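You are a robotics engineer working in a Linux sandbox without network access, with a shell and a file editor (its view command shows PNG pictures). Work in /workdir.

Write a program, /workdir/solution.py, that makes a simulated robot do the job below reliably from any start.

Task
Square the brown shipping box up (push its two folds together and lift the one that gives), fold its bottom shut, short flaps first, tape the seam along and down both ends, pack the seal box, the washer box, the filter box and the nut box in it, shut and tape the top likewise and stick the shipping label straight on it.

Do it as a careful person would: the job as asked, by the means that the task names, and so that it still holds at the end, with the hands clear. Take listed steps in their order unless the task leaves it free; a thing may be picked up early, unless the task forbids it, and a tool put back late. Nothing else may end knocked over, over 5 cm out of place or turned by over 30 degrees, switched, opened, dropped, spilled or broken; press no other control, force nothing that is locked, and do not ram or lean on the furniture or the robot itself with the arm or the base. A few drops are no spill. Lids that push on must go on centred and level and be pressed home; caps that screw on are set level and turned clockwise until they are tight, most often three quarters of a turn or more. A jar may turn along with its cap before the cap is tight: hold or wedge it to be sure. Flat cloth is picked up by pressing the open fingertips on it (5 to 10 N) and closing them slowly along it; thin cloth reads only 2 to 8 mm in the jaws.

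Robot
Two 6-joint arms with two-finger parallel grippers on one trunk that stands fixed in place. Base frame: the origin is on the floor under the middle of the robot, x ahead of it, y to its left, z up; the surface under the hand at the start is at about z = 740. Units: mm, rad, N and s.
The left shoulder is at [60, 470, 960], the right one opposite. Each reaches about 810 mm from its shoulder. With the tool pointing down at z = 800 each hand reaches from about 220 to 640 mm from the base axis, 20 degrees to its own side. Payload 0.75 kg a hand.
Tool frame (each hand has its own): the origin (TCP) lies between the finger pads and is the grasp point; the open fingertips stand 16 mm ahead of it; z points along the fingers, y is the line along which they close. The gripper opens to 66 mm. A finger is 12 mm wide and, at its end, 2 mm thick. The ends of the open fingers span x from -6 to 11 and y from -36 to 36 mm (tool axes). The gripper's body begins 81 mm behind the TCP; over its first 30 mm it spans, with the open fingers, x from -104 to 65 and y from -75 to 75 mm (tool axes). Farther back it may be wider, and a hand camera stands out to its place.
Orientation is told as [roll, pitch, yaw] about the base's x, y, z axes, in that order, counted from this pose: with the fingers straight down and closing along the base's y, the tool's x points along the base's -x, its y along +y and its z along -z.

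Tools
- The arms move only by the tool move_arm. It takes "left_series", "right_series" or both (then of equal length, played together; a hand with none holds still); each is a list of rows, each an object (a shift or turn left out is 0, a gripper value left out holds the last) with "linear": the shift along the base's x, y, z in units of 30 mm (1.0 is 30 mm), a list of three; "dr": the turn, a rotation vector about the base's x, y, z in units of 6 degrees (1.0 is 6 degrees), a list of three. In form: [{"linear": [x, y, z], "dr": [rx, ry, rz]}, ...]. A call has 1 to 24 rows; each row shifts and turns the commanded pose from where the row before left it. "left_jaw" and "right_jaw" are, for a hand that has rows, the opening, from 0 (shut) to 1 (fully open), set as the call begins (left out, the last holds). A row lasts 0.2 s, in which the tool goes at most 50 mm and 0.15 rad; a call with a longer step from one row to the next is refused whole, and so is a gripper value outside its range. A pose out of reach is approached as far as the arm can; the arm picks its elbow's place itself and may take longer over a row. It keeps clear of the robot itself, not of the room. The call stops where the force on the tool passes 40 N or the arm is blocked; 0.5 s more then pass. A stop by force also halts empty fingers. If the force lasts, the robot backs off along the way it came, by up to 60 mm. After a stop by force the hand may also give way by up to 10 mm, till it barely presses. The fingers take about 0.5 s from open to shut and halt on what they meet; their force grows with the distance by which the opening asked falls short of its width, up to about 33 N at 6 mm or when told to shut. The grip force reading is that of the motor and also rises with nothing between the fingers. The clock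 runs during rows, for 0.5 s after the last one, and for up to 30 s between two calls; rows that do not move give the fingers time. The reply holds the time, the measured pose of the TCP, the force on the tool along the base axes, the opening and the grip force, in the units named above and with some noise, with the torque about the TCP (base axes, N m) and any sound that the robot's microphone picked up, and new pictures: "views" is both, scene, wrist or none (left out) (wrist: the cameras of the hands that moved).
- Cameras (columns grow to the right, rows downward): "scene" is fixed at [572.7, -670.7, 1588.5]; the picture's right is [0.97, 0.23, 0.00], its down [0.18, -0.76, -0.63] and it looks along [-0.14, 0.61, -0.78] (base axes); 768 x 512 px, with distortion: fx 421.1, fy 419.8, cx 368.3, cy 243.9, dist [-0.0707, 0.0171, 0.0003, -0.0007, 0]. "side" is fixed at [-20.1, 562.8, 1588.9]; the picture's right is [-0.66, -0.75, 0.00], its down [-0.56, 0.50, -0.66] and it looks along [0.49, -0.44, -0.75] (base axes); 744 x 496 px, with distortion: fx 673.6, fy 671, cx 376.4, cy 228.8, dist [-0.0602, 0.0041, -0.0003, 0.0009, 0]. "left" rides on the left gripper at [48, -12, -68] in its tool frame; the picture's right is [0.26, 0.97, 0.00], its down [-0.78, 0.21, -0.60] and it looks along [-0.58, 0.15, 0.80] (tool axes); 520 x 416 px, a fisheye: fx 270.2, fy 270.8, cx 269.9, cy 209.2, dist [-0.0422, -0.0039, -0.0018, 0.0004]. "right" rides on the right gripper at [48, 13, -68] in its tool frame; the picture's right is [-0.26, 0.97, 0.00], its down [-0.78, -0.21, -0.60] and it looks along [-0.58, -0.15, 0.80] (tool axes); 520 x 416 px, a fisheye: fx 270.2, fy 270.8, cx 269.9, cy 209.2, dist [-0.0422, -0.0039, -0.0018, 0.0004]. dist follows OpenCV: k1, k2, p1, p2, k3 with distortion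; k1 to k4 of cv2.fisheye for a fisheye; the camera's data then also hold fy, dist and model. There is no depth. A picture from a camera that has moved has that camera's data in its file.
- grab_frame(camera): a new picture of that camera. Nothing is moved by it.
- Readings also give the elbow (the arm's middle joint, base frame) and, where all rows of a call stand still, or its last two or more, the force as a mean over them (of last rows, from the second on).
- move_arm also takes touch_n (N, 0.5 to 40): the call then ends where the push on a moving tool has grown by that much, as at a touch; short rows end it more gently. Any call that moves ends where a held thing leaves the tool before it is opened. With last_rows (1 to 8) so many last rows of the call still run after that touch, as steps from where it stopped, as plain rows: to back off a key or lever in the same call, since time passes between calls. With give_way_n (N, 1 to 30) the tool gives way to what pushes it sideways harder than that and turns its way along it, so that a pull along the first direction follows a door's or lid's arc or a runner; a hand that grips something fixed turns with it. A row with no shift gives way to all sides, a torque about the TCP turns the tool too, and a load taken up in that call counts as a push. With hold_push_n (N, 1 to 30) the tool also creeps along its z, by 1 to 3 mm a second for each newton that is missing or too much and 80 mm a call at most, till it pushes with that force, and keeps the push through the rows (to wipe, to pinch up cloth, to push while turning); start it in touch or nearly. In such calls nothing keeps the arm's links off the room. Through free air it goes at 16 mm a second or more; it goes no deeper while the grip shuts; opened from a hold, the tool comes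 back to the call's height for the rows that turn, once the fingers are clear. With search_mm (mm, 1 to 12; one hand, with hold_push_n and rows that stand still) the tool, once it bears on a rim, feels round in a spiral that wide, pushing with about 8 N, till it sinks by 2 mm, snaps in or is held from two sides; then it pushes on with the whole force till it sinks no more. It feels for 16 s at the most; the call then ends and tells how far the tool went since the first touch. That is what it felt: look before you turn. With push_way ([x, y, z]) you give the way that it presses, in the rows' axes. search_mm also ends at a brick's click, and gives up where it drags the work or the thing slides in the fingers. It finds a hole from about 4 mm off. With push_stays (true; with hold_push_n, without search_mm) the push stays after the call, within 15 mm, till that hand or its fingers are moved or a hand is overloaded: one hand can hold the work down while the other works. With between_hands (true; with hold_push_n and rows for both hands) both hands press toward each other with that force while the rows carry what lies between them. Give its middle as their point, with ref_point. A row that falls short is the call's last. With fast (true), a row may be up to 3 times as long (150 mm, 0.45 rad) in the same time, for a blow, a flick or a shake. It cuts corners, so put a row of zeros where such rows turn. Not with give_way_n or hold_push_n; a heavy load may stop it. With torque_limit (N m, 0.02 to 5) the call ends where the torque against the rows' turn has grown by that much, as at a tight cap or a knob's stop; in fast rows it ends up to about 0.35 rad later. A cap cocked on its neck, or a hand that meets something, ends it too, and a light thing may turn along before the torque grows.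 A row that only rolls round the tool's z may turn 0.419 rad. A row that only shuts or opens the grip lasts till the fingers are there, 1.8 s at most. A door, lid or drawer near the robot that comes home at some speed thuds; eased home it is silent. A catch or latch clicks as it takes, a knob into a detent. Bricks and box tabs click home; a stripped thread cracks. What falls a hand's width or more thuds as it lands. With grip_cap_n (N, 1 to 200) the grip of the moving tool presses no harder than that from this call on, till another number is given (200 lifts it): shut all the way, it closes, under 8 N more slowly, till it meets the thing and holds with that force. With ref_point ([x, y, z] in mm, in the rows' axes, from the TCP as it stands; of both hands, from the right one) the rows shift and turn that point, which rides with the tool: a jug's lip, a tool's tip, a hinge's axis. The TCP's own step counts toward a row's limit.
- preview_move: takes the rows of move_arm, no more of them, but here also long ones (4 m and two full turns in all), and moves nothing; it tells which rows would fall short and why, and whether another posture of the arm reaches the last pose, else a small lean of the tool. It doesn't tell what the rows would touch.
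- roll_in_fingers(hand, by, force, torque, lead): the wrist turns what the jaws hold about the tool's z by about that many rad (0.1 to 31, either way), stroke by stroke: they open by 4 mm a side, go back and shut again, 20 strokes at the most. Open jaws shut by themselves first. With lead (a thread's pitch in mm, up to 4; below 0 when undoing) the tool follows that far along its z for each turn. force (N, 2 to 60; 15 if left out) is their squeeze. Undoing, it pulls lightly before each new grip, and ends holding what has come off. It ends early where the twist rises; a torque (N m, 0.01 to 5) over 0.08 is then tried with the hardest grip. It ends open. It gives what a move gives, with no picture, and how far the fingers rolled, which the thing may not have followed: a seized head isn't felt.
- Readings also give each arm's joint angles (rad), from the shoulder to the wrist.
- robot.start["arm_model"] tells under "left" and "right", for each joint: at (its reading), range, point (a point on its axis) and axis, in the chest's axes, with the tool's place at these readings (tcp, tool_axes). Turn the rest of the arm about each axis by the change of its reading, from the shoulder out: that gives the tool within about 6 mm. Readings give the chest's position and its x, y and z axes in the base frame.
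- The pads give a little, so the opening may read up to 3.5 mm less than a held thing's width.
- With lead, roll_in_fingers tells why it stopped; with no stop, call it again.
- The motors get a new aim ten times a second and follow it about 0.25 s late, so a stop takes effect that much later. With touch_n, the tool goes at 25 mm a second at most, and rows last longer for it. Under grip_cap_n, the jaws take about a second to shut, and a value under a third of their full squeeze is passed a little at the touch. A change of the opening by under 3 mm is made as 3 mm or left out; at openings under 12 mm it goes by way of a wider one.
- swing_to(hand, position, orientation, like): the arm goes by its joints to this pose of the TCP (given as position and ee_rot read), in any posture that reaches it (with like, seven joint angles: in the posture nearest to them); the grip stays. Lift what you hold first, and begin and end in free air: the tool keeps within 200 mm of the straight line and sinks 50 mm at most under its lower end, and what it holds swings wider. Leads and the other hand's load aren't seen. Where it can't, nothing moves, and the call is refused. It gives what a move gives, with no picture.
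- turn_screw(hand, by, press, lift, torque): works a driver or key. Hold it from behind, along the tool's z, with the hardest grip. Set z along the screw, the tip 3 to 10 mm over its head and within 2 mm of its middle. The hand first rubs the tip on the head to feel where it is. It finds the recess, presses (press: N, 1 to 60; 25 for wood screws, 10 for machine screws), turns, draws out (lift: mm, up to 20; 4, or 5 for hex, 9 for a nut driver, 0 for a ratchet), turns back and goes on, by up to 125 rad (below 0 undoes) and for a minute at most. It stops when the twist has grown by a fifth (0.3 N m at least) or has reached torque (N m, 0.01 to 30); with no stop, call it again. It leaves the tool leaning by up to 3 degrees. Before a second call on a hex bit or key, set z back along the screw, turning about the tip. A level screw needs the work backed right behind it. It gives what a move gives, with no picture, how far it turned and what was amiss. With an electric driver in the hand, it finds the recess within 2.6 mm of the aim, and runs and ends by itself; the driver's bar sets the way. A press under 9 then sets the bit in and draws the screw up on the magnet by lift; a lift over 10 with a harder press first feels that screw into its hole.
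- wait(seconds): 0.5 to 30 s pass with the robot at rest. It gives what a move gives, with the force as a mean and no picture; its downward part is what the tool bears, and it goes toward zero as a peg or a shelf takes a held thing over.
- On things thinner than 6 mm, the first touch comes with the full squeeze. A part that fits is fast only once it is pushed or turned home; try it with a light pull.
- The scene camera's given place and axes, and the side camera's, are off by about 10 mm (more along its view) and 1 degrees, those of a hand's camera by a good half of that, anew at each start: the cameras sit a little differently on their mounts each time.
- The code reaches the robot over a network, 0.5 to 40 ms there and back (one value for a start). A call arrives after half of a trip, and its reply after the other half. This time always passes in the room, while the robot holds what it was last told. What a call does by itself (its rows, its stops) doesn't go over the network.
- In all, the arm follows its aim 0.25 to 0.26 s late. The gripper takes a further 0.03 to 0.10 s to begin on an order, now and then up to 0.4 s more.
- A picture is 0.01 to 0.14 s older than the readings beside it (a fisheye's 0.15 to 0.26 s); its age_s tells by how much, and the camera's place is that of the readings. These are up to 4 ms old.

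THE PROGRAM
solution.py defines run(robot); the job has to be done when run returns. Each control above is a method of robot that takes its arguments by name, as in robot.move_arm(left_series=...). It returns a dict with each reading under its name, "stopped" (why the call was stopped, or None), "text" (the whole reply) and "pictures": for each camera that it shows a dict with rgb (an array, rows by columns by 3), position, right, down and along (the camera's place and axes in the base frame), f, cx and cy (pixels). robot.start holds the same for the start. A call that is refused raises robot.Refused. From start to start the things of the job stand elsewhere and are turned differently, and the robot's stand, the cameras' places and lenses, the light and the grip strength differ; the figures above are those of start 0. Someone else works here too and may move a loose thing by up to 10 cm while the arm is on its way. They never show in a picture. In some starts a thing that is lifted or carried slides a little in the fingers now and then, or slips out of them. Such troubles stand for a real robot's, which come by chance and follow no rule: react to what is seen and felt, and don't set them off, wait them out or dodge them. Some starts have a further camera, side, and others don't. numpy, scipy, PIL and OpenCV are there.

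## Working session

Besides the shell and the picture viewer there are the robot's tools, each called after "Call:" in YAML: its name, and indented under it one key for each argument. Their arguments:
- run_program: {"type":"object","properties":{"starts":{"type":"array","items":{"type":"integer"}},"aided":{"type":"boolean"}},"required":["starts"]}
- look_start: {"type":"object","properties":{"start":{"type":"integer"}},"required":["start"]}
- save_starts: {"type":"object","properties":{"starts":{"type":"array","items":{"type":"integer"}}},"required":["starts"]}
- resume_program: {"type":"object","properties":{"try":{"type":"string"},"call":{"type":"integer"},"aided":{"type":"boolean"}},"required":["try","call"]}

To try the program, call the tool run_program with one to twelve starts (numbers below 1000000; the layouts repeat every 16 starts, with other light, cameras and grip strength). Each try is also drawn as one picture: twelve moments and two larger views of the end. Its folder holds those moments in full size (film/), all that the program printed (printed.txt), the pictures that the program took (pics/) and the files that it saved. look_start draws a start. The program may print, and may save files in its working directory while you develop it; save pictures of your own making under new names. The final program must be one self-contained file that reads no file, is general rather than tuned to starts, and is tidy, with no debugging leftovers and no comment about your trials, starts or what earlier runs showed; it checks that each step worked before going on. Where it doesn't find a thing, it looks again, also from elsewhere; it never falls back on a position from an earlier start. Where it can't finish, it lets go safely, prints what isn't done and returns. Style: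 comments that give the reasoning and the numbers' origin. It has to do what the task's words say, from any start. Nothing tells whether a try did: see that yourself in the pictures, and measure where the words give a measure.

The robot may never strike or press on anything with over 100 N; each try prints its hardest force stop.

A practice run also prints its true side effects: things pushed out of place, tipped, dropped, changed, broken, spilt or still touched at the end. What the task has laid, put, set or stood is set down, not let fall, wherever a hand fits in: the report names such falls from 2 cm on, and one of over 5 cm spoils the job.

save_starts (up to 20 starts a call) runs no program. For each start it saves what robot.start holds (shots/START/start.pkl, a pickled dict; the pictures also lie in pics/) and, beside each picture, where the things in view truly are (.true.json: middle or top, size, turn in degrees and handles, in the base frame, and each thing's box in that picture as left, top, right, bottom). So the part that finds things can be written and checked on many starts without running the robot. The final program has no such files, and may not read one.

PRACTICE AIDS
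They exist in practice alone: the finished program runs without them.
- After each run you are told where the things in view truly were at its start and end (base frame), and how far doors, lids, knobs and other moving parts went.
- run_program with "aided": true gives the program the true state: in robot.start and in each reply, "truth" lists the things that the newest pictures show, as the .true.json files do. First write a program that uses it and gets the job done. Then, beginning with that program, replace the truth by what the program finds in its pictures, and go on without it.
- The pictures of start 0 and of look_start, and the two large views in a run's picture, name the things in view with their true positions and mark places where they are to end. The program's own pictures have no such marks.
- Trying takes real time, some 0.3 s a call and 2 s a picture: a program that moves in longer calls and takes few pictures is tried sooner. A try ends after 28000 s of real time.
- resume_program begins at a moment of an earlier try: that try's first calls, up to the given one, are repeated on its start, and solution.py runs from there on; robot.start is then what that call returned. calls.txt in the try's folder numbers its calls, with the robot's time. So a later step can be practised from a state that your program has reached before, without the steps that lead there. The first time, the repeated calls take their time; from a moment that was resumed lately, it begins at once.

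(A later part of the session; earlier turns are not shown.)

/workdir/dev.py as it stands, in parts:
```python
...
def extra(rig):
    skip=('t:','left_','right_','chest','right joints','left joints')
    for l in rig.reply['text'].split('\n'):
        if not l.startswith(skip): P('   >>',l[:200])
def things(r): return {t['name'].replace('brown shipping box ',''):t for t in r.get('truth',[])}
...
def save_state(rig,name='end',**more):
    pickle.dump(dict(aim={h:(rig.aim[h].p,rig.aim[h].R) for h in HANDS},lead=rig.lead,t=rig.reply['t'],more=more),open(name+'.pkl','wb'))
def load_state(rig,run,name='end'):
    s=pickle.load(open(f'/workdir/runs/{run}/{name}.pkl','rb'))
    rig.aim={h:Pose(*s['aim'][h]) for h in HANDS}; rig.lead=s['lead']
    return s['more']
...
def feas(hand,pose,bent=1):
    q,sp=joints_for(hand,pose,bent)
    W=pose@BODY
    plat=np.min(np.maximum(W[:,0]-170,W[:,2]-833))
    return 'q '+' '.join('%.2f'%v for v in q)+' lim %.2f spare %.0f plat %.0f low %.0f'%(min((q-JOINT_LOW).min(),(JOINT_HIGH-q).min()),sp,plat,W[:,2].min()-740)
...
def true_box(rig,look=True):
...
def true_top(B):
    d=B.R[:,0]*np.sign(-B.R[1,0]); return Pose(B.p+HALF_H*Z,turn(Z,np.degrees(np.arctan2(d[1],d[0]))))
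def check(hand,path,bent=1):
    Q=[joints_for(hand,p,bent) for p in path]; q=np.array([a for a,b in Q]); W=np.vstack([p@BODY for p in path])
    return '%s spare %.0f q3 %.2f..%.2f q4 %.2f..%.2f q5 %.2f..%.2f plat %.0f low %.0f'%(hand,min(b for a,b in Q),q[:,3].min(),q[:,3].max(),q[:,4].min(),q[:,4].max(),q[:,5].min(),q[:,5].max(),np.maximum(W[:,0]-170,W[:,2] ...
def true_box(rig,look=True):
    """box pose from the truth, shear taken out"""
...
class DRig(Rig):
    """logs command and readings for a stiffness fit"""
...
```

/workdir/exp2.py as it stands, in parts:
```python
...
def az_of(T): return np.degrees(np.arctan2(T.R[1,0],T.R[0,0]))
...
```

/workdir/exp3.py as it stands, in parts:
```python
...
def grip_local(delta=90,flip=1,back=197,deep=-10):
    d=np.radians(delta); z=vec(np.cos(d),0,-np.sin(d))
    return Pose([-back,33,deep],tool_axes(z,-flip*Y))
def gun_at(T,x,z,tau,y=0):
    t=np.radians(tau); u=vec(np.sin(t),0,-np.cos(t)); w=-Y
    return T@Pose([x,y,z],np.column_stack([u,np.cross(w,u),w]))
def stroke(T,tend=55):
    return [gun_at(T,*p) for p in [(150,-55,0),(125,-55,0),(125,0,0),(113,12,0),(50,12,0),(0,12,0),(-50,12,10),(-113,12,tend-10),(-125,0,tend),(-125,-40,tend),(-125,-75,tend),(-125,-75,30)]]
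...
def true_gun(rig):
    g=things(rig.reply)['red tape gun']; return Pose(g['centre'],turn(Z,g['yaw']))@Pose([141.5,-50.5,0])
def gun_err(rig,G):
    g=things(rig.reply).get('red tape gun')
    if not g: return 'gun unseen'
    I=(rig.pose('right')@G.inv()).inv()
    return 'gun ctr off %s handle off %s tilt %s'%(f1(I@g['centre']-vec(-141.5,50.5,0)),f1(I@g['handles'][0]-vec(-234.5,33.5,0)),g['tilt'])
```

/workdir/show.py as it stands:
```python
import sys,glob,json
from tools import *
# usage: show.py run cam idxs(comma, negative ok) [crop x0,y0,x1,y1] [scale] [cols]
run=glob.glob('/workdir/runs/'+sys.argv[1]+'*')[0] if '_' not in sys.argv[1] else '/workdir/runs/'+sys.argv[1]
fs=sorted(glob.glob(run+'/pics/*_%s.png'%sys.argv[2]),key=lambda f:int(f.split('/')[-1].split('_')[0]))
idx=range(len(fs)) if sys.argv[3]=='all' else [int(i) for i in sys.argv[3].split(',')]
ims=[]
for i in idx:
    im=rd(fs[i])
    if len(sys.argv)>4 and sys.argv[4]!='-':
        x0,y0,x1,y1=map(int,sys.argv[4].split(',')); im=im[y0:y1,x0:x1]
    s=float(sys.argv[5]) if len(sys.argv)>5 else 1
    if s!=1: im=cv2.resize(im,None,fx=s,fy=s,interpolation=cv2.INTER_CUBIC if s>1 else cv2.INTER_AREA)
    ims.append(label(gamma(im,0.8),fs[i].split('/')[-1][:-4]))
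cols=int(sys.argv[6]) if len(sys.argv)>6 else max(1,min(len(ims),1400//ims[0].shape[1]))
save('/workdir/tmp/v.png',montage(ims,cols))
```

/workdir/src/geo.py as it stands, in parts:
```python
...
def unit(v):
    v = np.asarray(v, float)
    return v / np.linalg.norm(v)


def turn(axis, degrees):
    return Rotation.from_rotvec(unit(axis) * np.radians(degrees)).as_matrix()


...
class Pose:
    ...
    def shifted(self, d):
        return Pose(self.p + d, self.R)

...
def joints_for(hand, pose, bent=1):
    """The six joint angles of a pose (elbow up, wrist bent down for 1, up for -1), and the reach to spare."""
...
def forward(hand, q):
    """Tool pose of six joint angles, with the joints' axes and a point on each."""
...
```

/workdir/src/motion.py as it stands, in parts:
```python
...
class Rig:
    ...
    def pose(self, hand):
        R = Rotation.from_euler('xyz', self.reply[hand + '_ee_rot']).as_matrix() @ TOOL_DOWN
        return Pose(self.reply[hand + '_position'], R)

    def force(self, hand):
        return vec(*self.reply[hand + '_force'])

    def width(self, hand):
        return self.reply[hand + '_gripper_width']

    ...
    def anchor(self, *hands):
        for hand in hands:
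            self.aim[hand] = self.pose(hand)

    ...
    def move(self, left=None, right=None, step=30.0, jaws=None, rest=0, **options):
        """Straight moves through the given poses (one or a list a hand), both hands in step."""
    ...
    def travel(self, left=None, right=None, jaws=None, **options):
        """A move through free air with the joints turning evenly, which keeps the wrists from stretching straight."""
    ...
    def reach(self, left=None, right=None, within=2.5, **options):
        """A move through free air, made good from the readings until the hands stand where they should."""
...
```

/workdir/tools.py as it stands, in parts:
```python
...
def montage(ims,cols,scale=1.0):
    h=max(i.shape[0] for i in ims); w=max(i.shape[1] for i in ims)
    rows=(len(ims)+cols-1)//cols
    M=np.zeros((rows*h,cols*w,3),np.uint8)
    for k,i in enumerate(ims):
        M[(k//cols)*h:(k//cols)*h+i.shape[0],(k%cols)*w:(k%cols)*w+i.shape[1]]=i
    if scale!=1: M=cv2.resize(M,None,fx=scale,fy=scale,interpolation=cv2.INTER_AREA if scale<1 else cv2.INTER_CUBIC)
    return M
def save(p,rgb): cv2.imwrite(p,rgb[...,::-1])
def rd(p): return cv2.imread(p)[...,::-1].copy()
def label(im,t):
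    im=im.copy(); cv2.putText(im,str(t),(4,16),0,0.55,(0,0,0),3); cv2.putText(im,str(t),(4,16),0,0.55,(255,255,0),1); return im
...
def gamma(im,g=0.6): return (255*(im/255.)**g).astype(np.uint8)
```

Call:
resume_program:
  try: "033_start4"
  call: 151
  aided: true

```text
start 4: the program crashed; ended at 352 s after 18 calls; force stops 0; side effects: ct gun is still touched; ct carton back bottom is still touched; ct carton front bottom is still touched; picture: runs/036_start4/film.png
truly, at the start (base frame, mm): brown shipping box middle [410.0, 50.0, 742.0], turned -90.0 degrees; seal box middle [631.0, 421.0, 764.0], turned 150.0 degrees; brown shipping box inside top [365.0, 50.0, 818.0], turned -90.0 degrees; washer box middle [579.0, 336.0, 766.0], turned 145.0 degrees; filter box middle [521.0, 489.0, 763.0], turned 147.0 degrees; nut box middle [468.0, 405.0, 765.0], turned 151.0 degrees; shipping label middle [450.0, -450.0, 821.0], turned -90.0 degrees; brown shipping box back bottom flap middle [321.0, -100.0, 751.0], turned to 0.0 degrees (shut 90.0, open 0.0); brown shipping box back wall middle [410.0, -100.0, 751.0], turned to 178.0 degrees (shut 90.0, open 0.0); brown shipping box front bottom flap middle [321.0, 50.0, 742.0], turned to 0.0 degrees (shut 90.0, open 0.0); brown shipping box left bottom flap middle [325.0, 85.0, 748.0], turned to 0.0 degrees (shut 90.0, open 0.0); brown shipping box back top flap middle [499.0, -100.0, 751.0], turned to 0.0 degrees (shut 90.0, open 0.0); brown shipping box left wall middle [410.0, 85.0, 748.0], turned to 2.0 degrees (shut 90.0, open 0.0); brown shipping box front top flap middle [499.0, 50.0, 742.0], turned to 0.0 degrees (shut 90.0, open 0.0); brown shipping box left top flap middle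 [495.0, 85.0, 748.0], turned to 0.0 degrees (shut 90.0, open 0.0); red tape gun middle [410.0, -315.0, 775.0], turned 0.0 degrees
truly, at the end (base frame, mm): brown shipping box middle [367.0, -63.0, 866.0], turned -56.0 degrees; seal box middle [631.0, 421.0, 764.0], turned 150.0 degrees; brown shipping box inside top [430.0, -20.0, 911.0], turned -56.0 degrees; washer box middle [579.0, 336.0, 766.0], turned 145.0 degrees; filter box middle [521.0, 489.0, 763.0], turned 147.0 degrees; nut box middle [468.0, 405.0, 765.0], turned 151.0 degrees; shipping label middle [450.0, -450.0, 821.0], turned -90.0 degrees; brown shipping box left bottom flap middle [389.0, 41.0, 913.0], turned to 90.0 degrees (shut 90.0, open 0.0); brown shipping box left wall middle [368.0, 72.0, 866.0], turned to 89.6 degrees (shut 90.0, open 0.0); red tape gun middle [408.0, -315.0, 980.0], turned 0.0 degrees; brown shipping box back bottom flap middle [463.0, 1.0, 917.0], turned to 90.3 degrees (shut 90.0, open 0.0); brown shipping box front bottom flap middle [398.0, -42.0, 918.0], turned to 89.3 degrees (shut 90.0, open 0.0); brown shipping box back wall middle [494.0, 22.0, 866.0], turned to 90.4 degrees (shut 90.0, open 0.0); brown shipping box left top flap middle [368.0, 72.0, 781.0], turned to -0.0 degrees (shut 90.0, open 0.0); brown shipping box right bottom flap middle [472.0, -81.0, 913.0], turned to 90.0 degrees (shut 90.0, open 0.0); brown shipping box back top flap middle [493.0, 22.0, 778.0], turned to 1.4 degrees (shut 90.0, open 0.0)
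truly, parts that move: brown shipping box back bottom flap turns from 90 (shut) to 0 (open) degrees: 0 at the start, 0 to 90.3 on the way, 90.3 at the end; brown shipping box back wall turns from 90 (shut) to 0 (open) degrees: 178 at the start, 90.3 to 178 on the way, 90.4 at the end; brown shipping box front bottom flap turns from 90 (shut) to 0 (open) degrees: 0 at the start, 0 to 89.3 on the way, 89.3 at the end; brown shipping box left bottom flap turns from 90 (shut) to 0 (open) degrees: 0 at the start, 0 to 90 on the way, 90 at the end; brown shipping box back top flap turns from 90 (shut) to 0 (open) degrees: 0 at the start, 0 to 1.4 on the way, 1.4 at the end; brown shipping box left wall turns from 90 (shut) to 0 (open) degrees: 2 at the start, 2 to 89.7 on the way, 89.6 at the end; brown shipping box front top flap turns from 90 (shut) to 0 (open) degrees: 0 at the start, 0 to 0.8 on the way, 0.7 at the end; brown shipping box left top flap turns from 90 (shut) to 0 (open) degrees: 0 at the start, 0 to 0 on the way, -0 at the end
Traceback (most recent call last):
  File "solution.py", line 17, in run
    P(rig.swing('right',p,-1)); st(rig,'swung',['right']); P(rig.reply['right_joint angles']); P(gun_err(rig,G))
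      ~~~~~~~~~^^^^^^^^^^^^^^
  File "/workdir/src/motion.py", line 118, in swing
    self.reply = self.robot.swing_to(hand=hand, position=pose.p.tolist(), orientation=angles.tolist(),
                 ~~~~~~~~~~~~~~~~~~~^^^^^^^^^^^^^^^^^^^^^^^^^^^^^^^^^^^^^^^^^^^^^^^^^^^^^^^^^^^^^^^^^^
Refused: it found no way there; nothing moved
```

```bash
cd /workdir; ./last; tail -5 runs/036_start4/calls.txt | cut -c1-200; ./py show.py 036 scene -1 - 1.3
```

```text
== 036_start4  (168 calls)
   truebox [430.2 -20.4 866.3] az 124.1 H [0, 0, -1.0] sh 90 bb=90 fb=89 lb=90 rb=90 bt=1 ft=1
down r t344 [350 -333 765] e [0.0 0.0 0.0] 0.0 F [1 2 4] w50.0 q5 0.71
grip r t346 [350 -333 764] e [-0.2 -0.3 -0.6] 0.2 F [2 3 3] w20.1 q5 0.70
gun ctr off [1.6 0.8 1.6] handle off [1.6 -1.2 2.1] tilt 0
lift r t348 [346 -336 785] e [-4.0 -3.0 -4.4] 1.2 F [-0 -0 -10] w19.9 q5 0.79
gun ctr off [2.3 3.0 -4.2] handle off [3.0 -0.5 5.1] tilt 7
high r t352 [355 -335 1016] e [4.3 -1.8 -4.3] 1.0 F [-0 -0 -8] w19.4 q5 1.54
gun ctr off [-4.5 2.2 -43.6] handle off [28.3 2.1 28.4] tilt 50
q 0.41 0.16 1.87 -0.32 -0.60 0.29 lim 1.06 spare 200 plat 248 low 322
164 346.2 s grab_frame
165 347.2 s wait
166 348.5 s move_arm
167 351.5 s move_arm
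168 351.5 s grab_frame
```

View /workdir/tmp/v.png

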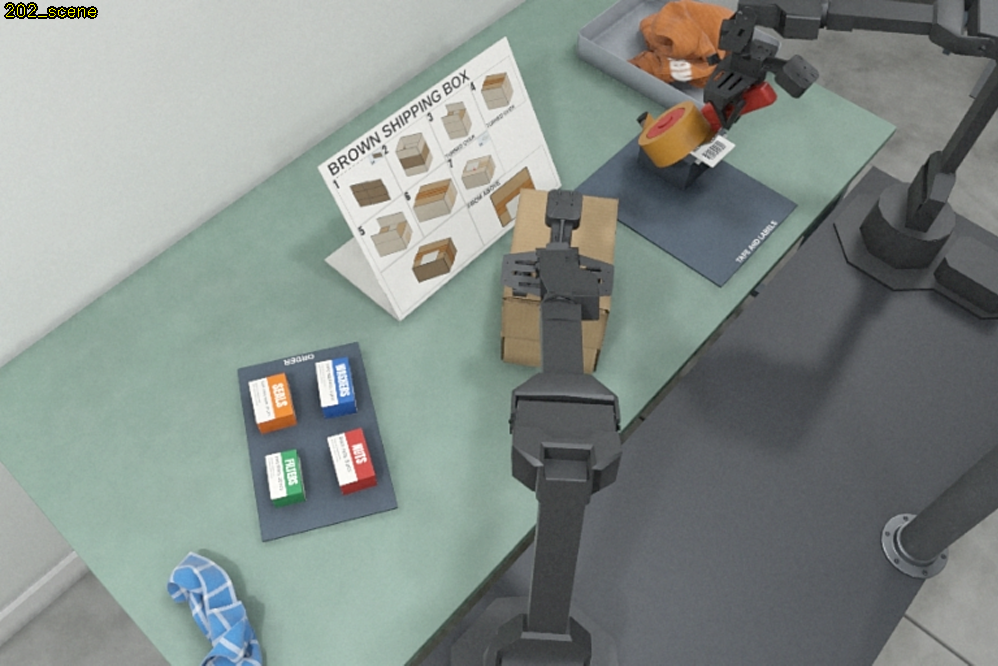

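```bash
cd /workdir; ls runs/036_start4/pics | tail -20; ./py show.py 036 right -3,-2,-1 - 1.2 2
```

```text
186_side.json
186_side.png
187_scene.json
187_scene.png
191_right.json
191_right.png
194_right.json
194_right.png
196_right.json
196_right.png
198_scene.json
198_scene.png
202_scene.json
202_scene.png
```

View /workdir/tmp/v.png

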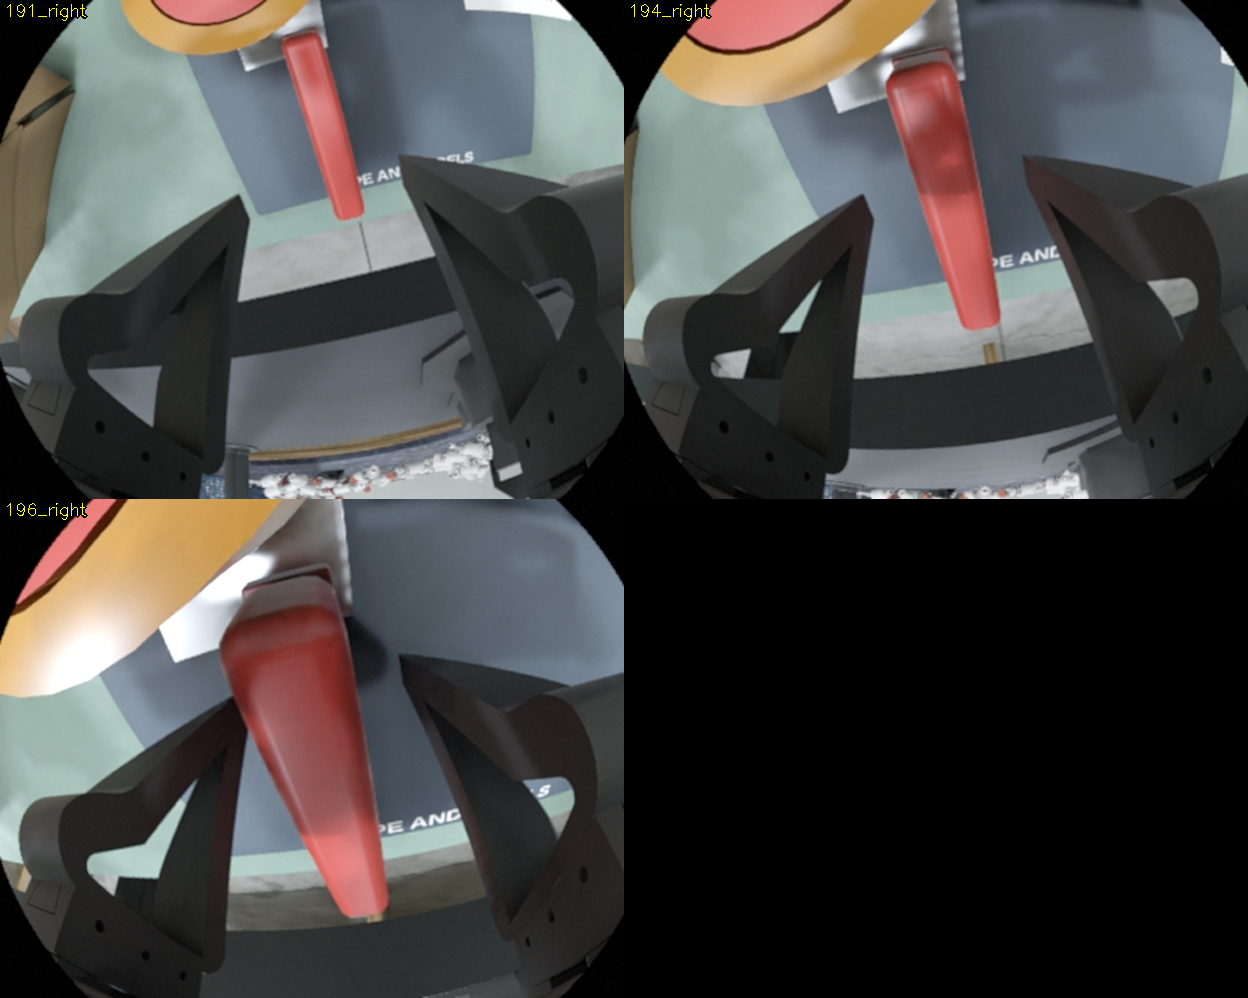

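```bash
cd /workdir; cat > solution.py <<'EOF'
import sys
sys.path.insert(0,'/workdir')
from exp3 import *
def weigh(rig):
    a=rig.aim['right']; out=[]
    for d in (30,0,30,0):
        rig.move(right=a.shifted(d*Z),step=10,rest=3); out.append(np.r_[rig.force('right'),rig.reply['right_moment']])
    m=np.mean(out,0); P('  weigh F',f1(m[:3]),'M',np.round(m[3:],2).tolist())
def run(robot):
    rig=DRig(robot); load_state(rig,'033_start4','held')
    K=Pose([551.5,-365.5,775])
    rig.move(right=rig.aim['right'].shifted(vec(0,-60,40)),jaws={'right':50})
    for i,(dl,back,deep) in enumerate([(97,183,0),(97,183,-6),(60,188,-3),(45,190,-3)]):
        G=grip_local(dl,1,back,deep); P('GRIP',dl,back,deep,feas('right',K@G))
        rig.travel(right=(K@G).shifted(80*Z))
        if i==0: weigh(rig)
        rig.reach(right=(K@G).shifted(40*Z)); rig.reach(right=K@G,step=10)
        rig.move(jaws={'right':0},rest=4); robot.grab_frame(camera='scene'); rig.reply=robot.wait(seconds=0.5); st(rig,'grip',['right']); P(gun_err(rig,G))
        rig.move(right=(K@G).shifted(80*Z),step=8); P(gun_err(rig,G))
        rig.reply=robot.wait(seconds=5); P(gun_err(rig,G))
        weigh(rig); P(gun_err(rig,G))
        rig.move(right=K@G,step=8); rig.move(jaws={'right':50},rest=3); rig.anchor('right')
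        rig.move(right=rig.aim['right'].shifted(60*Z)); K=true_gun(rig); P('K',f1(K.p),az_of(K))
EOF
```

```text
(no output)
```

Call:
resume_program:
  try: "033_start4"
  call: 151
  aided: true

```text
start 4: the program ran to its end; ended at 455 s after 67 calls; force stops 0; side effects: ct carton back bottom is still touched; ct carton front bottom is still touched; picture: runs/037_start4/film.png
truly, at the start (base frame, mm): brown shipping box middle [410.0, 50.0, 742.0], turned -90.0 degrees; seal box middle [631.0, 421.0, 764.0], turned 150.0 degrees; brown shipping box inside top [365.0, 50.0, 818.0], turned -90.0 degrees; washer box middle [579.0, 336.0, 766.0], turned 145.0 degrees; filter box middle [521.0, 489.0, 763.0], turned 147.0 degrees; nut box middle [468.0, 405.0, 765.0], turned 151.0 degrees; shipping label middle [450.0, -450.0, 821.0], turned -90.0 degrees; brown shipping box back bottom flap middle [321.0, -100.0, 751.0], turned to 0.0 degrees (shut 90.0, open 0.0); brown shipping box back wall middle [410.0, -100.0, 751.0], turned to 178.0 degrees (shut 90.0, open 0.0); brown shipping box front bottom flap middle [321.0, 50.0, 742.0], turned to 0.0 degrees (shut 90.0, open 0.0); brown shipping box left bottom flap middle [325.0, 85.0, 748.0], turned to 0.0 degrees (shut 90.0, open 0.0); brown shipping box back top flap middle [499.0, -100.0, 751.0], turned to 0.0 degrees (shut 90.0, open 0.0); brown shipping box left wall middle [410.0, 85.0, 748.0], turned to 2.0 degrees (shut 90.0, open 0.0); brown shipping box front top flap middle [499.0, 50.0, 742.0], turned to 0.0 degrees (shut 90.0, open 0.0); brown shipping box left top flap middle [495.0, 85.0, 748.0], turned to 0.0 degrees (shut 90.0, open 0.0); red tape gun middle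 [410.0, -315.0, 775.0], turned 0.0 degrees
truly, at the end (base frame, mm): brown shipping box middle [367.0, -64.0, 866.0], turned -56.0 degrees; seal box middle [631.0, 421.0, 764.0], turned 150.0 degrees; brown shipping box inside top [431.0, -21.0, 911.0], turned -56.0 degrees; washer box middle [579.0, 336.0, 766.0], turned 145.0 degrees; filter box middle [521.0, 489.0, 763.0], turned 147.0 degrees; nut box middle [468.0, 405.0, 765.0], turned 151.0 degrees; shipping label middle [450.0, -450.0, 821.0], turned -90.0 degrees; brown shipping box left bottom flap middle [390.0, 40.0, 913.0], turned to 90.0 degrees (shut 90.0, open 0.0); brown shipping box left wall middle [369.0, 72.0, 866.0], turned to 89.6 degrees (shut 90.0, open 0.0); red tape gun middle [412.0, -304.0, 775.0], turned 8.0 degrees; brown shipping box back bottom flap middle [463.0, 0.0, 917.0], turned to 90.3 degrees (shut 90.0, open 0.0); brown shipping box front bottom flap middle [399.0, -42.0, 917.0], turned to 89.4 degrees (shut 90.0, open 0.0); tape gun board middle [415.0, -385.0, 743.0], turned -90.0 degrees; brown shipping box back wall middle [495.0, 22.0, 866.0], turned to 90.4 degrees (shut 90.0, open 0.0); brown shipping box left top flap middle [369.0, 72.0, 781.0], turned to -0.0 degrees (shut 90.0, open 0.0); brown shipping box right bottom flap middle [473.0, -82.0, 913.0], turned to 90.0 degrees (shut 90.0, open 0.0)
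truly, parts that move: brown shipping box back bottom flap turns from 90 (shut) to 0 (open) degrees: 0 at the start, 0 to 90.3 on the way, 90.3 at the end; brown shipping box back wall turns from 90 (shut) to 0 (open) degrees: 178 at the start, 90.3 to 178 on the way, 90.4 at the end; brown shipping box front bottom flap turns from 90 (shut) to 0 (open) degrees: 0 at the start, 0 to 89.4 on the way, 89.4 at the end; brown shipping box left bottom flap turns from 90 (shut) to 0 (open) degrees: 0 at the start, 0 to 90 on the way, 90 at the end; brown shipping box back top flap turns from 90 (shut) to 0 (open) degrees: 0 at the start, 0 to 1.4 on the way, 1.4 at the end; brown shipping box left wall turns from 90 (shut) to 0 (open) degrees: 2 at the start, 2 to 89.7 on the way, 89.6 at the end; brown shipping box front top flap turns from 90 (shut) to 0 (open) degrees: 0 at the start, 0 to 0.8 on the way, 0.7 at the end; brown shipping box left top flap turns from 90 (shut) to 0 (open) degrees: 0 at the start, 0 to 0 on the way, -0 at the end
```

```bash
cd /workdir; ./last
```

```text
== 037_start4  (218 calls)
GRIP 97 183 0 q 0.39 0.42 2.07 0.07 0.77 -2.80 lim 0.25 spare 246 plat 101 low 92
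  weigh F [0.8 0.2 -1.1] M [0.02, 0, 0.01]
grip r t352 [369 -333 775] e [0.1 0.0 -0.5] 0.2 F [4 2 6] w21.9 q5 0.77
gun ctr off [-0.1 -0.0 0.1] handle off [-0.1 -1.2 0.1] tilt 0
gun ctr off [1.1 1.3 -4.2] handle off [1.9 -2.3 5.8] tilt 7
gun ctr off [2.0 1.9 -6.0] handle off [3.9 -1.7 8.6] tilt 9
  weigh F [0.7 0.5 -4.8] M [-0.12, 0.26, 0.01]
gun ctr off [2.8 1.7 -8.3] handle off [4.6 -2.1 12.1] tilt 13
K [552.2 -360.5 775.0] 2.0
GRIP 97 183 -6 q 0.39 0.43 2.07 0.06 0.76 -2.83 lim 0.22 spare 246 plat 100 low 86
grip r t379 [368 -335 770] e [0.2 0.0 -0.4] 0.2 F [4 2 5] w21.9 q5 0.76
gun ctr off [0.1 0.9 -0.7] handle off [0.5 -1.4 -0.8] tilt 0
gun ctr off [2.7 1.9 -5.6] handle off [3.7 -2.1 5.7] tilt 8
gun ctr off [3.3 1.1 -13.1] handle off [8.3 -2.2 14.8] tilt 18
  weigh F [0.8 -0.0 -5.1] M [-0.12, 0.27, 0.02]
gun ctr off [4.5 1.0 -18.3] handle off [12.4 -2.1 20.0] tilt 24
K [554.7 -353.5 775.0] 4.0
GRIP 60 188 -3 q 0.56 0.30 2.51 -2.10 0.28 -0.59 lim 0.59 spare 363 plat 26 low 62
grip r t407 [364 -335 771] e [1.1 -0.1 -0.6] 0.5 F [-2 -0 0] w22.0 q5 0.28
gun ctr off [1.9 2.7 1.1] handle off [1.5 2.3 0.9] tilt 0
gun ctr off [3.1 3.9 -3.7] handle off [4.5 0.6 8.7] tilt 8
gun ctr off [3.8 3.1 -12.6] handle off [9.3 0.3 19.2] tilt 20
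  weigh F [0.3 0.3 -4.6] M [-0.1, 0.28, -0.01]
gun ctr off [4.5 3.8 -13.9] handle off [9.8 0.6 19.5] tilt 21
K [559.0 -344.4 775.0] 6.000000000000001
GRIP 45 190 -3 q 0.64 0.41 2.62 -2.54 0.69 -0.09 lim 0.48 spare 394 plat 15 low 24
grip r t435 [367 -332 772] e [-0.2 -0.6 -0.6] 0.3 F [2 2 0] w22.0 q5 0.69
gun ctr off [-0.8 3.5 0.1] handle off [-1.8 3.1 0.2] tilt 0
gun ctr off [-0.6 5.2 -3.2] handle off [0.3 1.5 4.7] tilt 6
gun ctr off [-0.2 4.8 -4.9] handle off [1.5 1.3 7.5] tilt 9
  weigh F [-0.1 0.2 -4.3] M [-0.15, 0.28, -0.01]
gun ctr off [0.5 4.3 -5.5] handle off [1.1 1.1 7.8] tilt 9
K [559.2 -334.3 775.0] 8.0
```

```bash
cd /workdir; cat >> exp3.py <<'EOF'
GUN=np.array([(u,v,w) for u,v in [(12,0),(0,-12),(-10,24),(-51,60),(-103,113),(-156,60),(-103,8),(-295,23),(-295,43),(-66,98),(-141,98)] for w in (-29,29)],float)
def true_grip(rig):
    """tool pose in the gun's frame, from the truth"""
    g=things(rig.reply).get('red tape gun'); H=rig.pose('right')
    if not g: return None
    c,h=vec(*g['centre']),vec(*g['handles'][0])
    R=Rotation.align_vectors([unit(c-h),-H.R[:,1]],[unit(vec(93,17,0)),Y],weights=[100,1])[0].as_matrix()
    K=Pose(c-R@vec(-141.5,50.5,0),R); G=K.inv()@H
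    P('   grip p',f1(G.p),'delta %.1f'%np.degrees(np.arctan2(-G.R[2,2],G.R[0,2])),'twist %.1f'%np.degrees(np.arcsin(G.R[1,2])),'w %.1f'%rig.width('right'))
    return G
def jpath(hand,poses,n=10,bent=1):
    q=[joints_for(hand,p,bent)[0] for p in poses]
    return [forward(hand,a+(b-a)*s)[0] for a,b in zip(q,q[1:]) for s in np.linspace(0,1,n)]
EOF
cat > tmp/a.py <<'EOF'
from exp3 import *
K=Pose([551.5,-365.5,775])
for dl in (26,36,45,55):
  G=grip_local(dl,1,190,-3)
  for yaw in (-56,-45,-35):
   for zt in (919.75,845.5):
    T=Pose([*SPOT,zt],turn(Z,yaw))
    s1=[gun_at(T,*p)@G for p in [(150,-55,0),(125,-55,0),(125,0,0),(113,12,5),(50,12,15),(0,12,15),(-50,12,15),(-113,12,15),(-170,-10,10),(-150,-45,0)]]
    s2=[g@G for g in stroke(T)]
    print(dl,yaw,zt,check('right',s1),'||',check('right',s2)[6:])
G=grip_local(45,1,190,-3); T=Pose([430,-20,919.75],turn(Z,-56))
for p in jpath('right',[(K@G).shifted(60*Z),gun_at(T,200,30,0)@G]):
    W=p@G.inv()@GUN; print(f0(p.p),f0((p@G.inv()).p),'low %.0f'%W[:,2].min(),feas('right',p))
EOF
./py tmp/a.py
```

```text
26 -56 919.75 right spare -71 q3 -0.48..0.01 q4 1.18..1.83 q5 -0.03..0.49 plat 254 low 1085 || spare -164 q3 -1.09..0.01 q4 1.18..2.01 q5 -0.03..0.44 plat 123 low 956
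26 -56 845.5 right spare -39 q3 -0.47..0.01 q4 0.94..1.74 q5 -0.03..0.58 plat 188 low 1011 || spare -149 q3 -1.05..0.01 q4 0.94..1.96 q5 -0.03..0.51 plat 49 low 882
26 -45 919.75 right spare -35 q3 -0.42..0.11 q4 1.27..1.78 q5 -0.25..0.34 plat 262 low 1085 || spare -102 q3 -1.09..0.11 q4 1.27..1.91 q5 -0.25..0.30 plat 123 low 956
26 -45 845.5 right spare -1 q3 -0.41..0.12 q4 1.02..1.64 q5 -0.28..0.39 plat 188 low 1011 || spare -85 q3 -1.06..0.12 q4 1.02..1.86 q5 -0.28..0.38 plat 49 low 882
26 -35 919.75 right spare -16 q3 -0.36..0.18 q4 1.31..1.75 q5 -0.39..0.18 plat 262 low 1085 || spare -41 q3 -1.07..0.18 q4 1.43..1.82 q5 -0.39..0.31 plat 123 low 956
26 -35 845.5 right spare 20 q3 -0.36..0.19 q4 1.05..1.34 q5 -0.46..0.31 plat 188 low 1011 || spare -22 q3 -1.05..0.19 q4 1.14..1.77 q5 -0.46..0.47 plat 49 low 882
36 -56 919.75 right spare -41 q3 -0.56..0.02 q4 0.88..1.67 q5 -0.03..0.60 plat 246 low 1069 || spare -133 q3 -1.13..0.02 q4 0.88..1.85 q5 -0.03..0.45 plat 117 low 950
36 -56 845.5 right spare -9 q3 -0.56..0.02 q4 0.65..1.58 q5 -0.04..0.71 plat 172 low 995 || spare -117 q3 -1.11..0.02 q4 0.65..1.81 q5 -0.04..0.54 plat 43 low 876
36 -45 919.75 right spare -2 q3 -0.47..0.18 q4 0.96..1.62 q5 -0.31..0.42 plat 246 low 1069 || spare -69 q3 -1.12..0.18 q4 0.96..1.75 q5 -0.31..0.37 plat 117 low 950
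36 -45 845.5 right spare 31 q3 -0.51..0.22 q4 0.73..1.22 q5 -0.37..0.54 plat 172 low 995 || spare -52 q3 -1.10..0.22 q4 0.73..1.70 q5 -0.37..0.59 plat 43 low 876
36 -35 919.75 right spare 17 q3 -0.39..0.28 q4 0.99..1.31 q5 -0.49..0.30 plat 246 low 1069 || spare -7 q3 -1.09..0.28 q4 1.08..1.66 q5 -0.49..0.45 plat 117 low 950
36 -35 845.5 right spare 52 q3 -0.44..0.33 q4 0.75..1.04 q5 -0.58..0.41 plat 172 low 995 || spare 12 q3 -1.11..0.33 q4 0.85..1.51 q5 -0.58..0.62 plat 43 low 876
45 -56 919.75 right spare -13 q3 -0.63..0.03 q4 0.63..1.53 q5 -0.05..0.75 plat 232 low 1055 || spare -103 q3 -1.17..0.03 q4 0.63..1.71 q5 -0.05..0.52 plat 111 low 944
45 -56 845.5 right spare 17 q3 -0.69..0.05 q4 0.40..1.20 q5 -0.07..0.90 plat 158 low 980 || spare -88 q3 -1.16..0.05 q4 0.40..1.67 q5 -0.07..0.69 plat 37 low 870
45 -45 919.75 right spare 27 q3 -0.56..0.29 q4 0.70..1.19 q5 -0.41..0.54 plat 232 low 1055 || spare -38 q3 -1.14..0.29 q4 0.70..1.60 q5 -0.41..0.58 plat 111 low 944
45 -45 845.5 right spare 59 q3 -0.64..0.39 q4 0.49..0.97 q5 -0.54..0.69 plat 158 low 980 || spare -22 q3 -1.15..0.39 q4 0.49..1.55 q5 -0.54..0.77 plat 37 low 870
45 -35 919.75 right spare 46 q3 -0.46..0.43 q4 0.73..1.01 q5 -0.63..0.40 plat 232 low 1055 || spare 24 q3 -1.19..0.43 q4 0.83..1.38 q5 -0.63..0.60 plat 111 low 944
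45 -35 845.5 right spare 81 q3 -0.56..0.54 q4 0.50..0.79 q5 -0.78..0.55 plat 158 low 980 || spare 43 q3 -1.24..0.54 q4 0.63..1.29 q5 -0.78..0.81 plat 37 low 870
55 -56 919.75 right spare 16 q3 -0.78..0.07 q4 0.34..1.16 q5 -0.08..0.98 plat 216 low 1039 || spare -69 q3 -1.22..0.07 q4 0.34..1.54 q5 -0.08..0.70 plat 104 low 937
55 -56 845.5 right spare 44 q3 -0.94..0.21 q4 0.11..0.97 q5 -0.22..1.23 plat 141 low 964 || spare -55 q3 -1.23..0.21 q4 0.11..1.51 q5 -0.22..0.93 plat 29 low 862
55 -45 919.75 right spare 59 q3 -0.72..0.53 q4 0.43..0.91 q5 -0.64..0.79 plat 216 low 1039 || spare -4 q3 -1.24..0.53 q4 0.43..1.43 q5 -0.64..0.79 plat 104 low 937
55 -45 845.5 right spare 89 q3 -0.90..0.89 q4 0.25..0.74 q5 -1.03..1.10 plat 141 low 964 || spare 12 q3 -1.29..0.89 q4 0.25..1.31 q5 -1.03..1.01 plat 29 low 862
55 -35 919.75 right spare 77 q3 -0.62..0.69 q4 0.45..0.74 q5 -0.88..0.57 plat 216 low 1039 || spare 59 q3 -1.36..0.69 q4 0.60..1.15 q5 -0.88..0.83 plat 104 low 937
55 -35 845.5 right spare 110 q3 -0.84..0.94 q4 0.25..0.55 q5 -1.17..0.84 plat 141 low 964 || spare 76 q3 -1.45..0.94 q4 0.39..1.10 q5 -1.17..1.12 plat 29 low 862
[361 -332 832] [551 -365 835] low 806 q 0.71 0.12 2.63 -2.03 0.54 -0.51 lim 0.48 spare 394 plat 24 low 84
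[408 -328 861] [580 -414 867] low 828 q 0.68 0.14 2.47 -1.79 0.58 -0.47 lim 0.64 spare 350 plat 56 low 100
[445 -326 889] [587 -456 883] low 852 q 0.65 0.15 2.31 -1.54 0.63 -0.44 lim 0.80 spare 307 plat 106 low 128
[474 -323 916] [580 -481 884] low 853 q 0.62 0.16 2.15 -1.30 0.67 -0.40 lim 0.96 spare 266 plat 158 low 168
[498 -316 942] [566 -483 873] low 845 q 0.59 0.17 1.99 -1.06 0.72 -0.37 lim 1.05 spare 227 plat 196 low 201
[517 -304 969] [552 -460 860] low 835 q 0.56 0.19 1.83 -0.82 0.76 -0.33 lim 1.04 spare 190 plat 219 low 236
[534 -286 999] [543 -412 853] low 833 q 0.53 0.20 1.67 -0.58 0.81 -0.30 lim 1.02 spare 157 plat 238 low 274
[548 -263 1037] [541 -344 862] low 844 q 0.50 0.21 1.51 -0.34 0.85 -0.26 lim 1.01 spare 126 plat 256 low 312
[558 -237 1083] [542 -266 893] low 878 q 0.47 0.22 1.35 -0.10 0.90 -0.23 lim 1.00 spare 98 plat 282 low 350
[563 -211 1140] [542 -186 950] low 938 q 0.44 0.24 1.19 0.14 0.94 -0.19 lim 0.99 spare 73 plat 307 low 400
```

```bash
cd /workdir; cat > solution.py <<'EOF'
import sys
sys.path.insert(0,'/workdir')
from exp3 import *
def run(robot):
    rig=DRig(robot); load_state(rig,'033_start4','held')
    B=true_box(rig); T=true_top(B)
    K=Pose([551.5,-365.5,775]); G=grip_local(45,1,190,-3)
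    rig.move(right=rig.aim['right'].shifted(vec(0,-60,40)),jaws={'right':50})
    rig.travel(right=(K@G).shifted(80*Z))
    rig.reach(right=(K@G).shifted(40*Z)); rig.reach(right=K@G,step=10)
    rig.move(jaws={'right':0},rest=4); robot.grab_frame(camera='scene'); rig.reply=robot.wait(seconds=0.5); true_grip(rig)
    rig.travel(right=[(K@G).shifted(110*Z),gun_at(T,220,50,0)@G]); st(rig,'staged',['right'])
    for c in ('scene','side','left','right'): robot.grab_frame(camera=c)
    rig.reply=robot.wait(seconds=0.5); G=true_grip(rig)
    rig.anchor('right'); rig.reach(right=gun_at(T,150,-55,0)@G); st(rig,'near',['right']); G=true_grip(rig)
    for c in ('scene','side','left','right'): robot.grab_frame(camera=c)
    save_state(rig,'ready',T=(T.p,T.R),K=(K.p,K.R))
EOF
```

```text
(no output)
```

Call:
resume_program:
  try: "033_start4"
  call: 151
  aided: true

```text
start 4: the program ran to its end; ended at 357 s after 24 calls; force stops 0; side effects: ct gun is still touched; ct carton back bottom is still touched; ct carton front bottom is still touched; picture: runs/038_start4/film.png
truly, at the start (base frame, mm): brown shipping box middle [410.0, 50.0, 742.0], turned -90.0 degrees; seal box middle [631.0, 421.0, 764.0], turned 150.0 degrees; brown shipping box inside top [365.0, 50.0, 818.0], turned -90.0 degrees; washer box middle [579.0, 336.0, 766.0], turned 145.0 degrees; filter box middle [521.0, 489.0, 763.0], turned 147.0 degrees; nut box middle [468.0, 405.0, 765.0], turned 151.0 degrees; shipping label middle [450.0, -450.0, 821.0], turned -90.0 degrees; brown shipping box back bottom flap middle [321.0, -100.0, 751.0], turned to 0.0 degrees (shut 90.0, open 0.0); brown shipping box back wall middle [410.0, -100.0, 751.0], turned to 178.0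 degrees (shut 90.0, open 0.0); brown shipping box front bottom flap middle [321.0, 50.0, 742.0], turned to 0.0 degrees (shut 90.0, open 0.0); brown shipping box left bottom flap middle [325.0, 85.0, 748.0], turned to 0.0 degrees (shut 90.0, open 0.0); brown shipping box back top flap middle [499.0, -100.0, 751.0], turned to 0.0 degrees (shut 90.0, open 0.0); brown shipping box left wall middle [410.0, 85.0, 748.0], turned to 2.0 degrees (shut 90.0, open 0.0); brown shipping box front top flap middle [499.0, 50.0, 742.0], turned to 0.0 degrees (shut 90.0, open 0.0); brown shipping box left top flap middle [495.0, 85.0, 748.0], turned to 0.0 degrees (shut 90.0, open 0.0); red tape gun middle [410.0, -315.0, 775.0], turned 0.0 degrees
truly, at the end (base frame, mm): brown shipping box middle [367.0, -63.0, 866.0], turned -56.0 degrees; seal box middle [631.0, 421.0, 764.0], turned 150.0 degrees; brown shipping box inside top [430.0, -20.0, 911.0], turned -56.0 degrees; washer box middle [579.0, 336.0, 766.0], turned 145.0 degrees; filter box middle [521.0, 489.0, 763.0], turned 147.0 degrees; nut box middle [468.0, 405.0, 765.0], turned 151.0 degrees; shipping label middle [450.0, -450.0, 821.0], turned -90.0 degrees; brown shipping box left bottom flap middle [389.0, 41.0, 913.0], turned to 90.0 degrees (shut 90.0, open 0.0); brown shipping box left wall middle [368.0, 72.0, 866.0], turned to 89.6 degrees (shut 90.0, open 0.0); red tape gun middle [542.0, -186.0, 1004.0], turned -159.0 degrees; brown shipping box back bottom flap middle [463.0, 1.0, 917.0], turned to 90.3 degrees (shut 90.0, open 0.0); brown shipping box front bottom flap middle [398.0, -42.0, 918.0], turned to 89.3 degrees (shut 90.0, open 0.0); brown shipping box back wall middle [494.0, 22.0, 866.0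], turned to 90.4 degrees (shut 90.0, open 0.0); brown shipping box left top flap middle [368.0, 72.0, 781.0], turned to -0.0 degrees (shut 90.0, open 0.0); brown shipping box right bottom flap middle [472.0, -81.0, 913.0], turned to 90.0 degrees (shut 90.0, open 0.0); brown shipping box back top flap middle [494.0, 22.0, 778.0], turned to 1.5 degrees (shut 90.0, open 0.0)
truly, parts that move: brown shipping box back bottom flap turns from 90 (shut) to 0 (open) degrees: 0 at the start, 0 to 90.3 on the way, 90.3 at the end; brown shipping box back wall turns from 90 (shut) to 0 (open) degrees: 178 at the start, 90.3 to 178 on the way, 90.4 at the end; brown shipping box front bottom flap turns from 90 (shut) to 0 (open) degrees: 0 at the start, 0 to 89.3 on the way, 89.3 at the end; brown shipping box left bottom flap turns from 90 (shut) to 0 (open) degrees: 0 at the start, 0 to 90 on the way, 90 at the end; brown shipping box back top flap turns from 90 (shut) to 0 (open) degrees: 0 at the start, 0 to 1.5 on the way, 1.5 at the end; brown shipping box left wall turns from 90 (shut) to 0 (open) degrees: 2 at the start, 2 to 89.7 on the way, 89.6 at the end; brown shipping box front top flap turns from 90 (shut) to 0 (open) degrees: 0 at the start, 0 to 0.8 on the way, 0.7 at the end; brown shipping box left top flap turns from 90 (shut) to 0 (open) degrees: 0 at the start, 0 to 0 on the way, -0 at the end
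```

```bash
cd /workdir; ./last; cat > show4.py <<'EOF'
import sys,glob
from tools import *
# usage: show4.py run idxs(of all pictures) [scale] [cols]
run=glob.glob('/workdir/runs/'+sys.argv[1]+'*')[0]
fs=sorted(glob.glob(run+'/pics/*.png'),key=lambda f:int(f.split('/')[-1].split('_')[0]))
s=float(sys.argv[3]) if len(sys.argv)>3 else 1
ims=[]
for i in sys.argv[2].split(','):
    im=rd(fs[int(i)]); h=int(416*s); im=cv2.resize(im,(int(im.shape[1]*h/im.shape[0]),h),interpolation=cv2.INTER_AREA)
    c=np.zeros((h,int(624*s),3),np.uint8); c[:,:im.shape[1]]=im[:,:c.shape[1]]
    ims.append(label(gamma(c,0.8),fs[int(i)].split('/')[-1][:-4]))
save('/workdir/tmp/v.png',montage(ims,int(sys.argv[4]) if len(sys.argv)>4 else 2))
EOF
./py show4.py 038 -4,-3,-2,-1 1.1
```

```text
== 038_start4  (175 calls)
   truebox [430.2 -20.4 866.3] az 124.1 H [0, 0, -1.0] sh 90 bb=90 fb=89 lb=90 rb=90 bt=1 ft=1
   grip p [-188.9 29.6 -2.6] delta 44.5 twist 0.3 w 22.0
staged r t354 [576 -227 1142] e [1.9 1.3 -17.6] 3.9 F [-12 -5 -12] w21.8 q5 1.09
   grip p [-190.8 34.5 -3.2] delta 40.4 twist -1.6 w 21.8
near r t357 [536 -171 1053] e [0.0 0.0 0.0] 0.0 F [0 -1 -9] w21.8 q5 0.78
   grip p [-190.7 35.1 -3.4] delta 40.1 twist -1.9 w 21.8
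```

View /workdir/tmp/v.png

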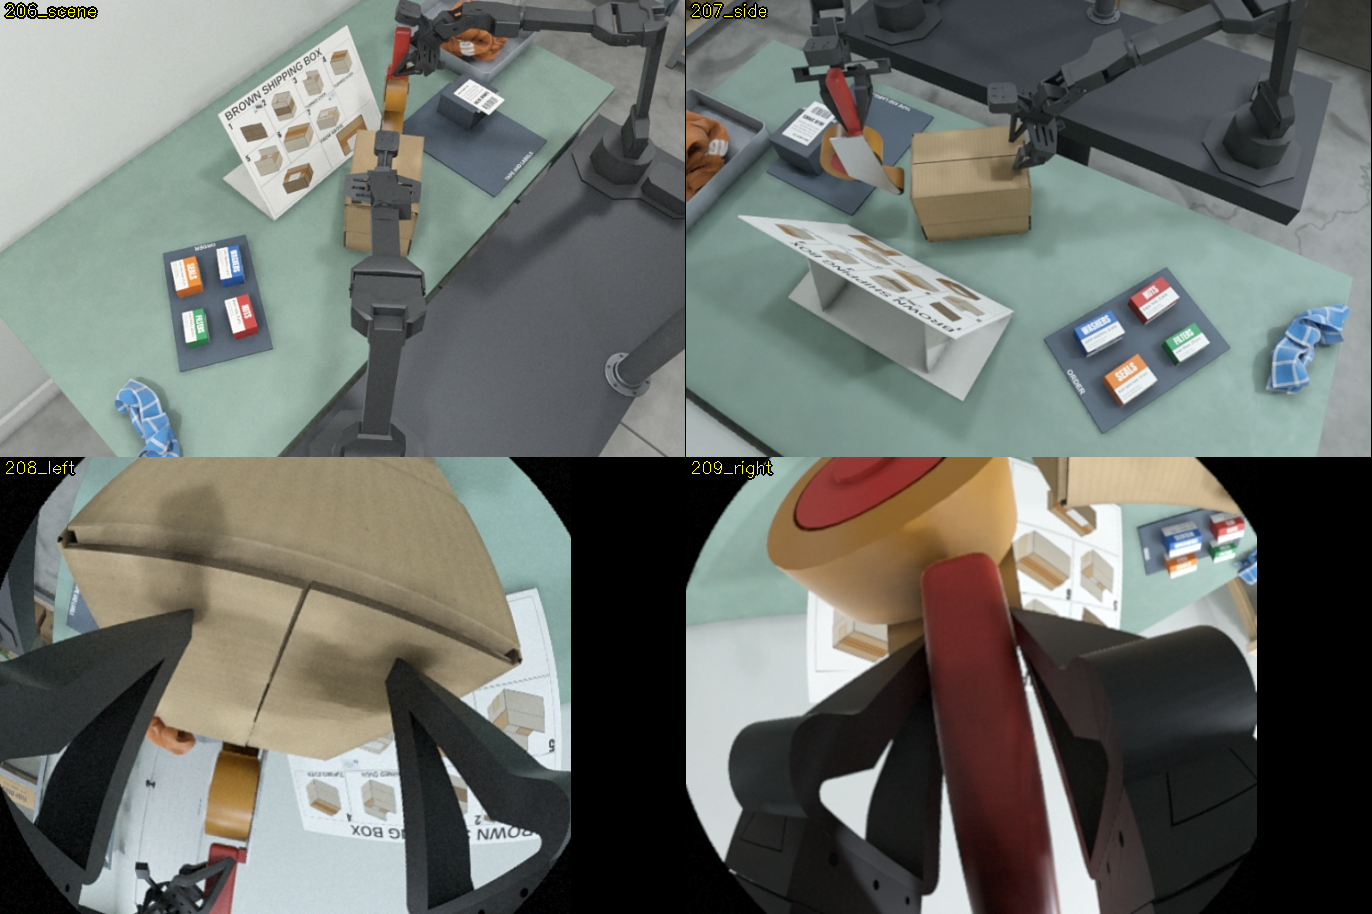

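```bash
cd /workdir; cat >> exp3.py <<'EOF'
def gun_pose(rig):
    g=things(rig.reply).get('red tape gun'); H=rig.pose('right')
    if not g: return None
    c,h=vec(*g['centre']),vec(*g['handles'][0])
    R=Rotation.align_vectors([unit(c-h),-H.R[:,1]],[unit(vec(93,17,0)),Y],weights=[100,1])[0].as_matrix()
    return Pose(c-R@vec(-141.5,50.5,0),R)
def gunlog(rig,T,G,tag=''):
    K=gun_pose(rig); H=rig.pose('right'); Ti=T.inv(); b=things(rig.reply)
    s='%s cmd %s read %s'%(tag,f0((Ti@rig.aim['right']@G.inv()).p),f0((Ti@H@G.inv()).p))
    if K:
        k=Ti@K; g=K.inv()@H
        s+=' true %s tau %.0f lean %.0f dl %.0f tw %.0f'%(f0(k.p),np.degrees(np.arctan2(k.R[0,0],-k.R[2,0])),np.degrees(np.arcsin(k.R[1,0])),np.degrees(np.arctan2(-g.R[2,2],g.R[0,2])),np.degrees(np.arcsin(g.R[1,2])))
    s+=' F%s w%.1f'%(f0(T.R.T@rig.force('right')),rig.width('right'))
    s+=' '+' '.join('%s=%.0f'%(k[0]+k.split()[1][0],b[k]['now']) for k in b if k.split()[0] in('front','back') and k.endswith('flap') and b[k]['now']>10)
    if 'inside top' in b: s+=' box '+f0(Ti@vec(*b['inside top']['centre']))
    P(s); extra(rig)
EOF
cat > solution.py <<'EOF'
import sys
sys.path.insert(0,'/workdir')
from exp3 import *
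def run(robot):
    rig=DRig(robot); S=load_state(rig,'038_start4','ready'); T=Pose(*S['T'])
    robot.grab_frame(camera='side'); rig.reply=robot.wait(seconds=0.5); G=true_grip(rig)
    for p in [(135,-55,0),(125,-55,0),(115,-55,0),(108,-55,0),(108,-45,0),(108,-35,0),(108,-20,0),(108,-5,0),(108,5,0),(100,8,5),(85,4,10),(60,4,15),(30,4,20),(0,4,20)]:
        rig.move(right=gun_at(T,*p)@G,step=6); gunlog(rig,T,G)
        if p[:2] in ((108,-55),(108,-5),(85,4),(0,4)): robot.grab_frame(camera='side')
    robot.grab_frame(camera='left'); robot.grab_frame(camera='scene')
    P([k for k in things(rig.reply)])
    save_state(rig,'mid',T=(T.p,T.R),G=(G.p,G.R))
EOF
```

```text
(no output)
```

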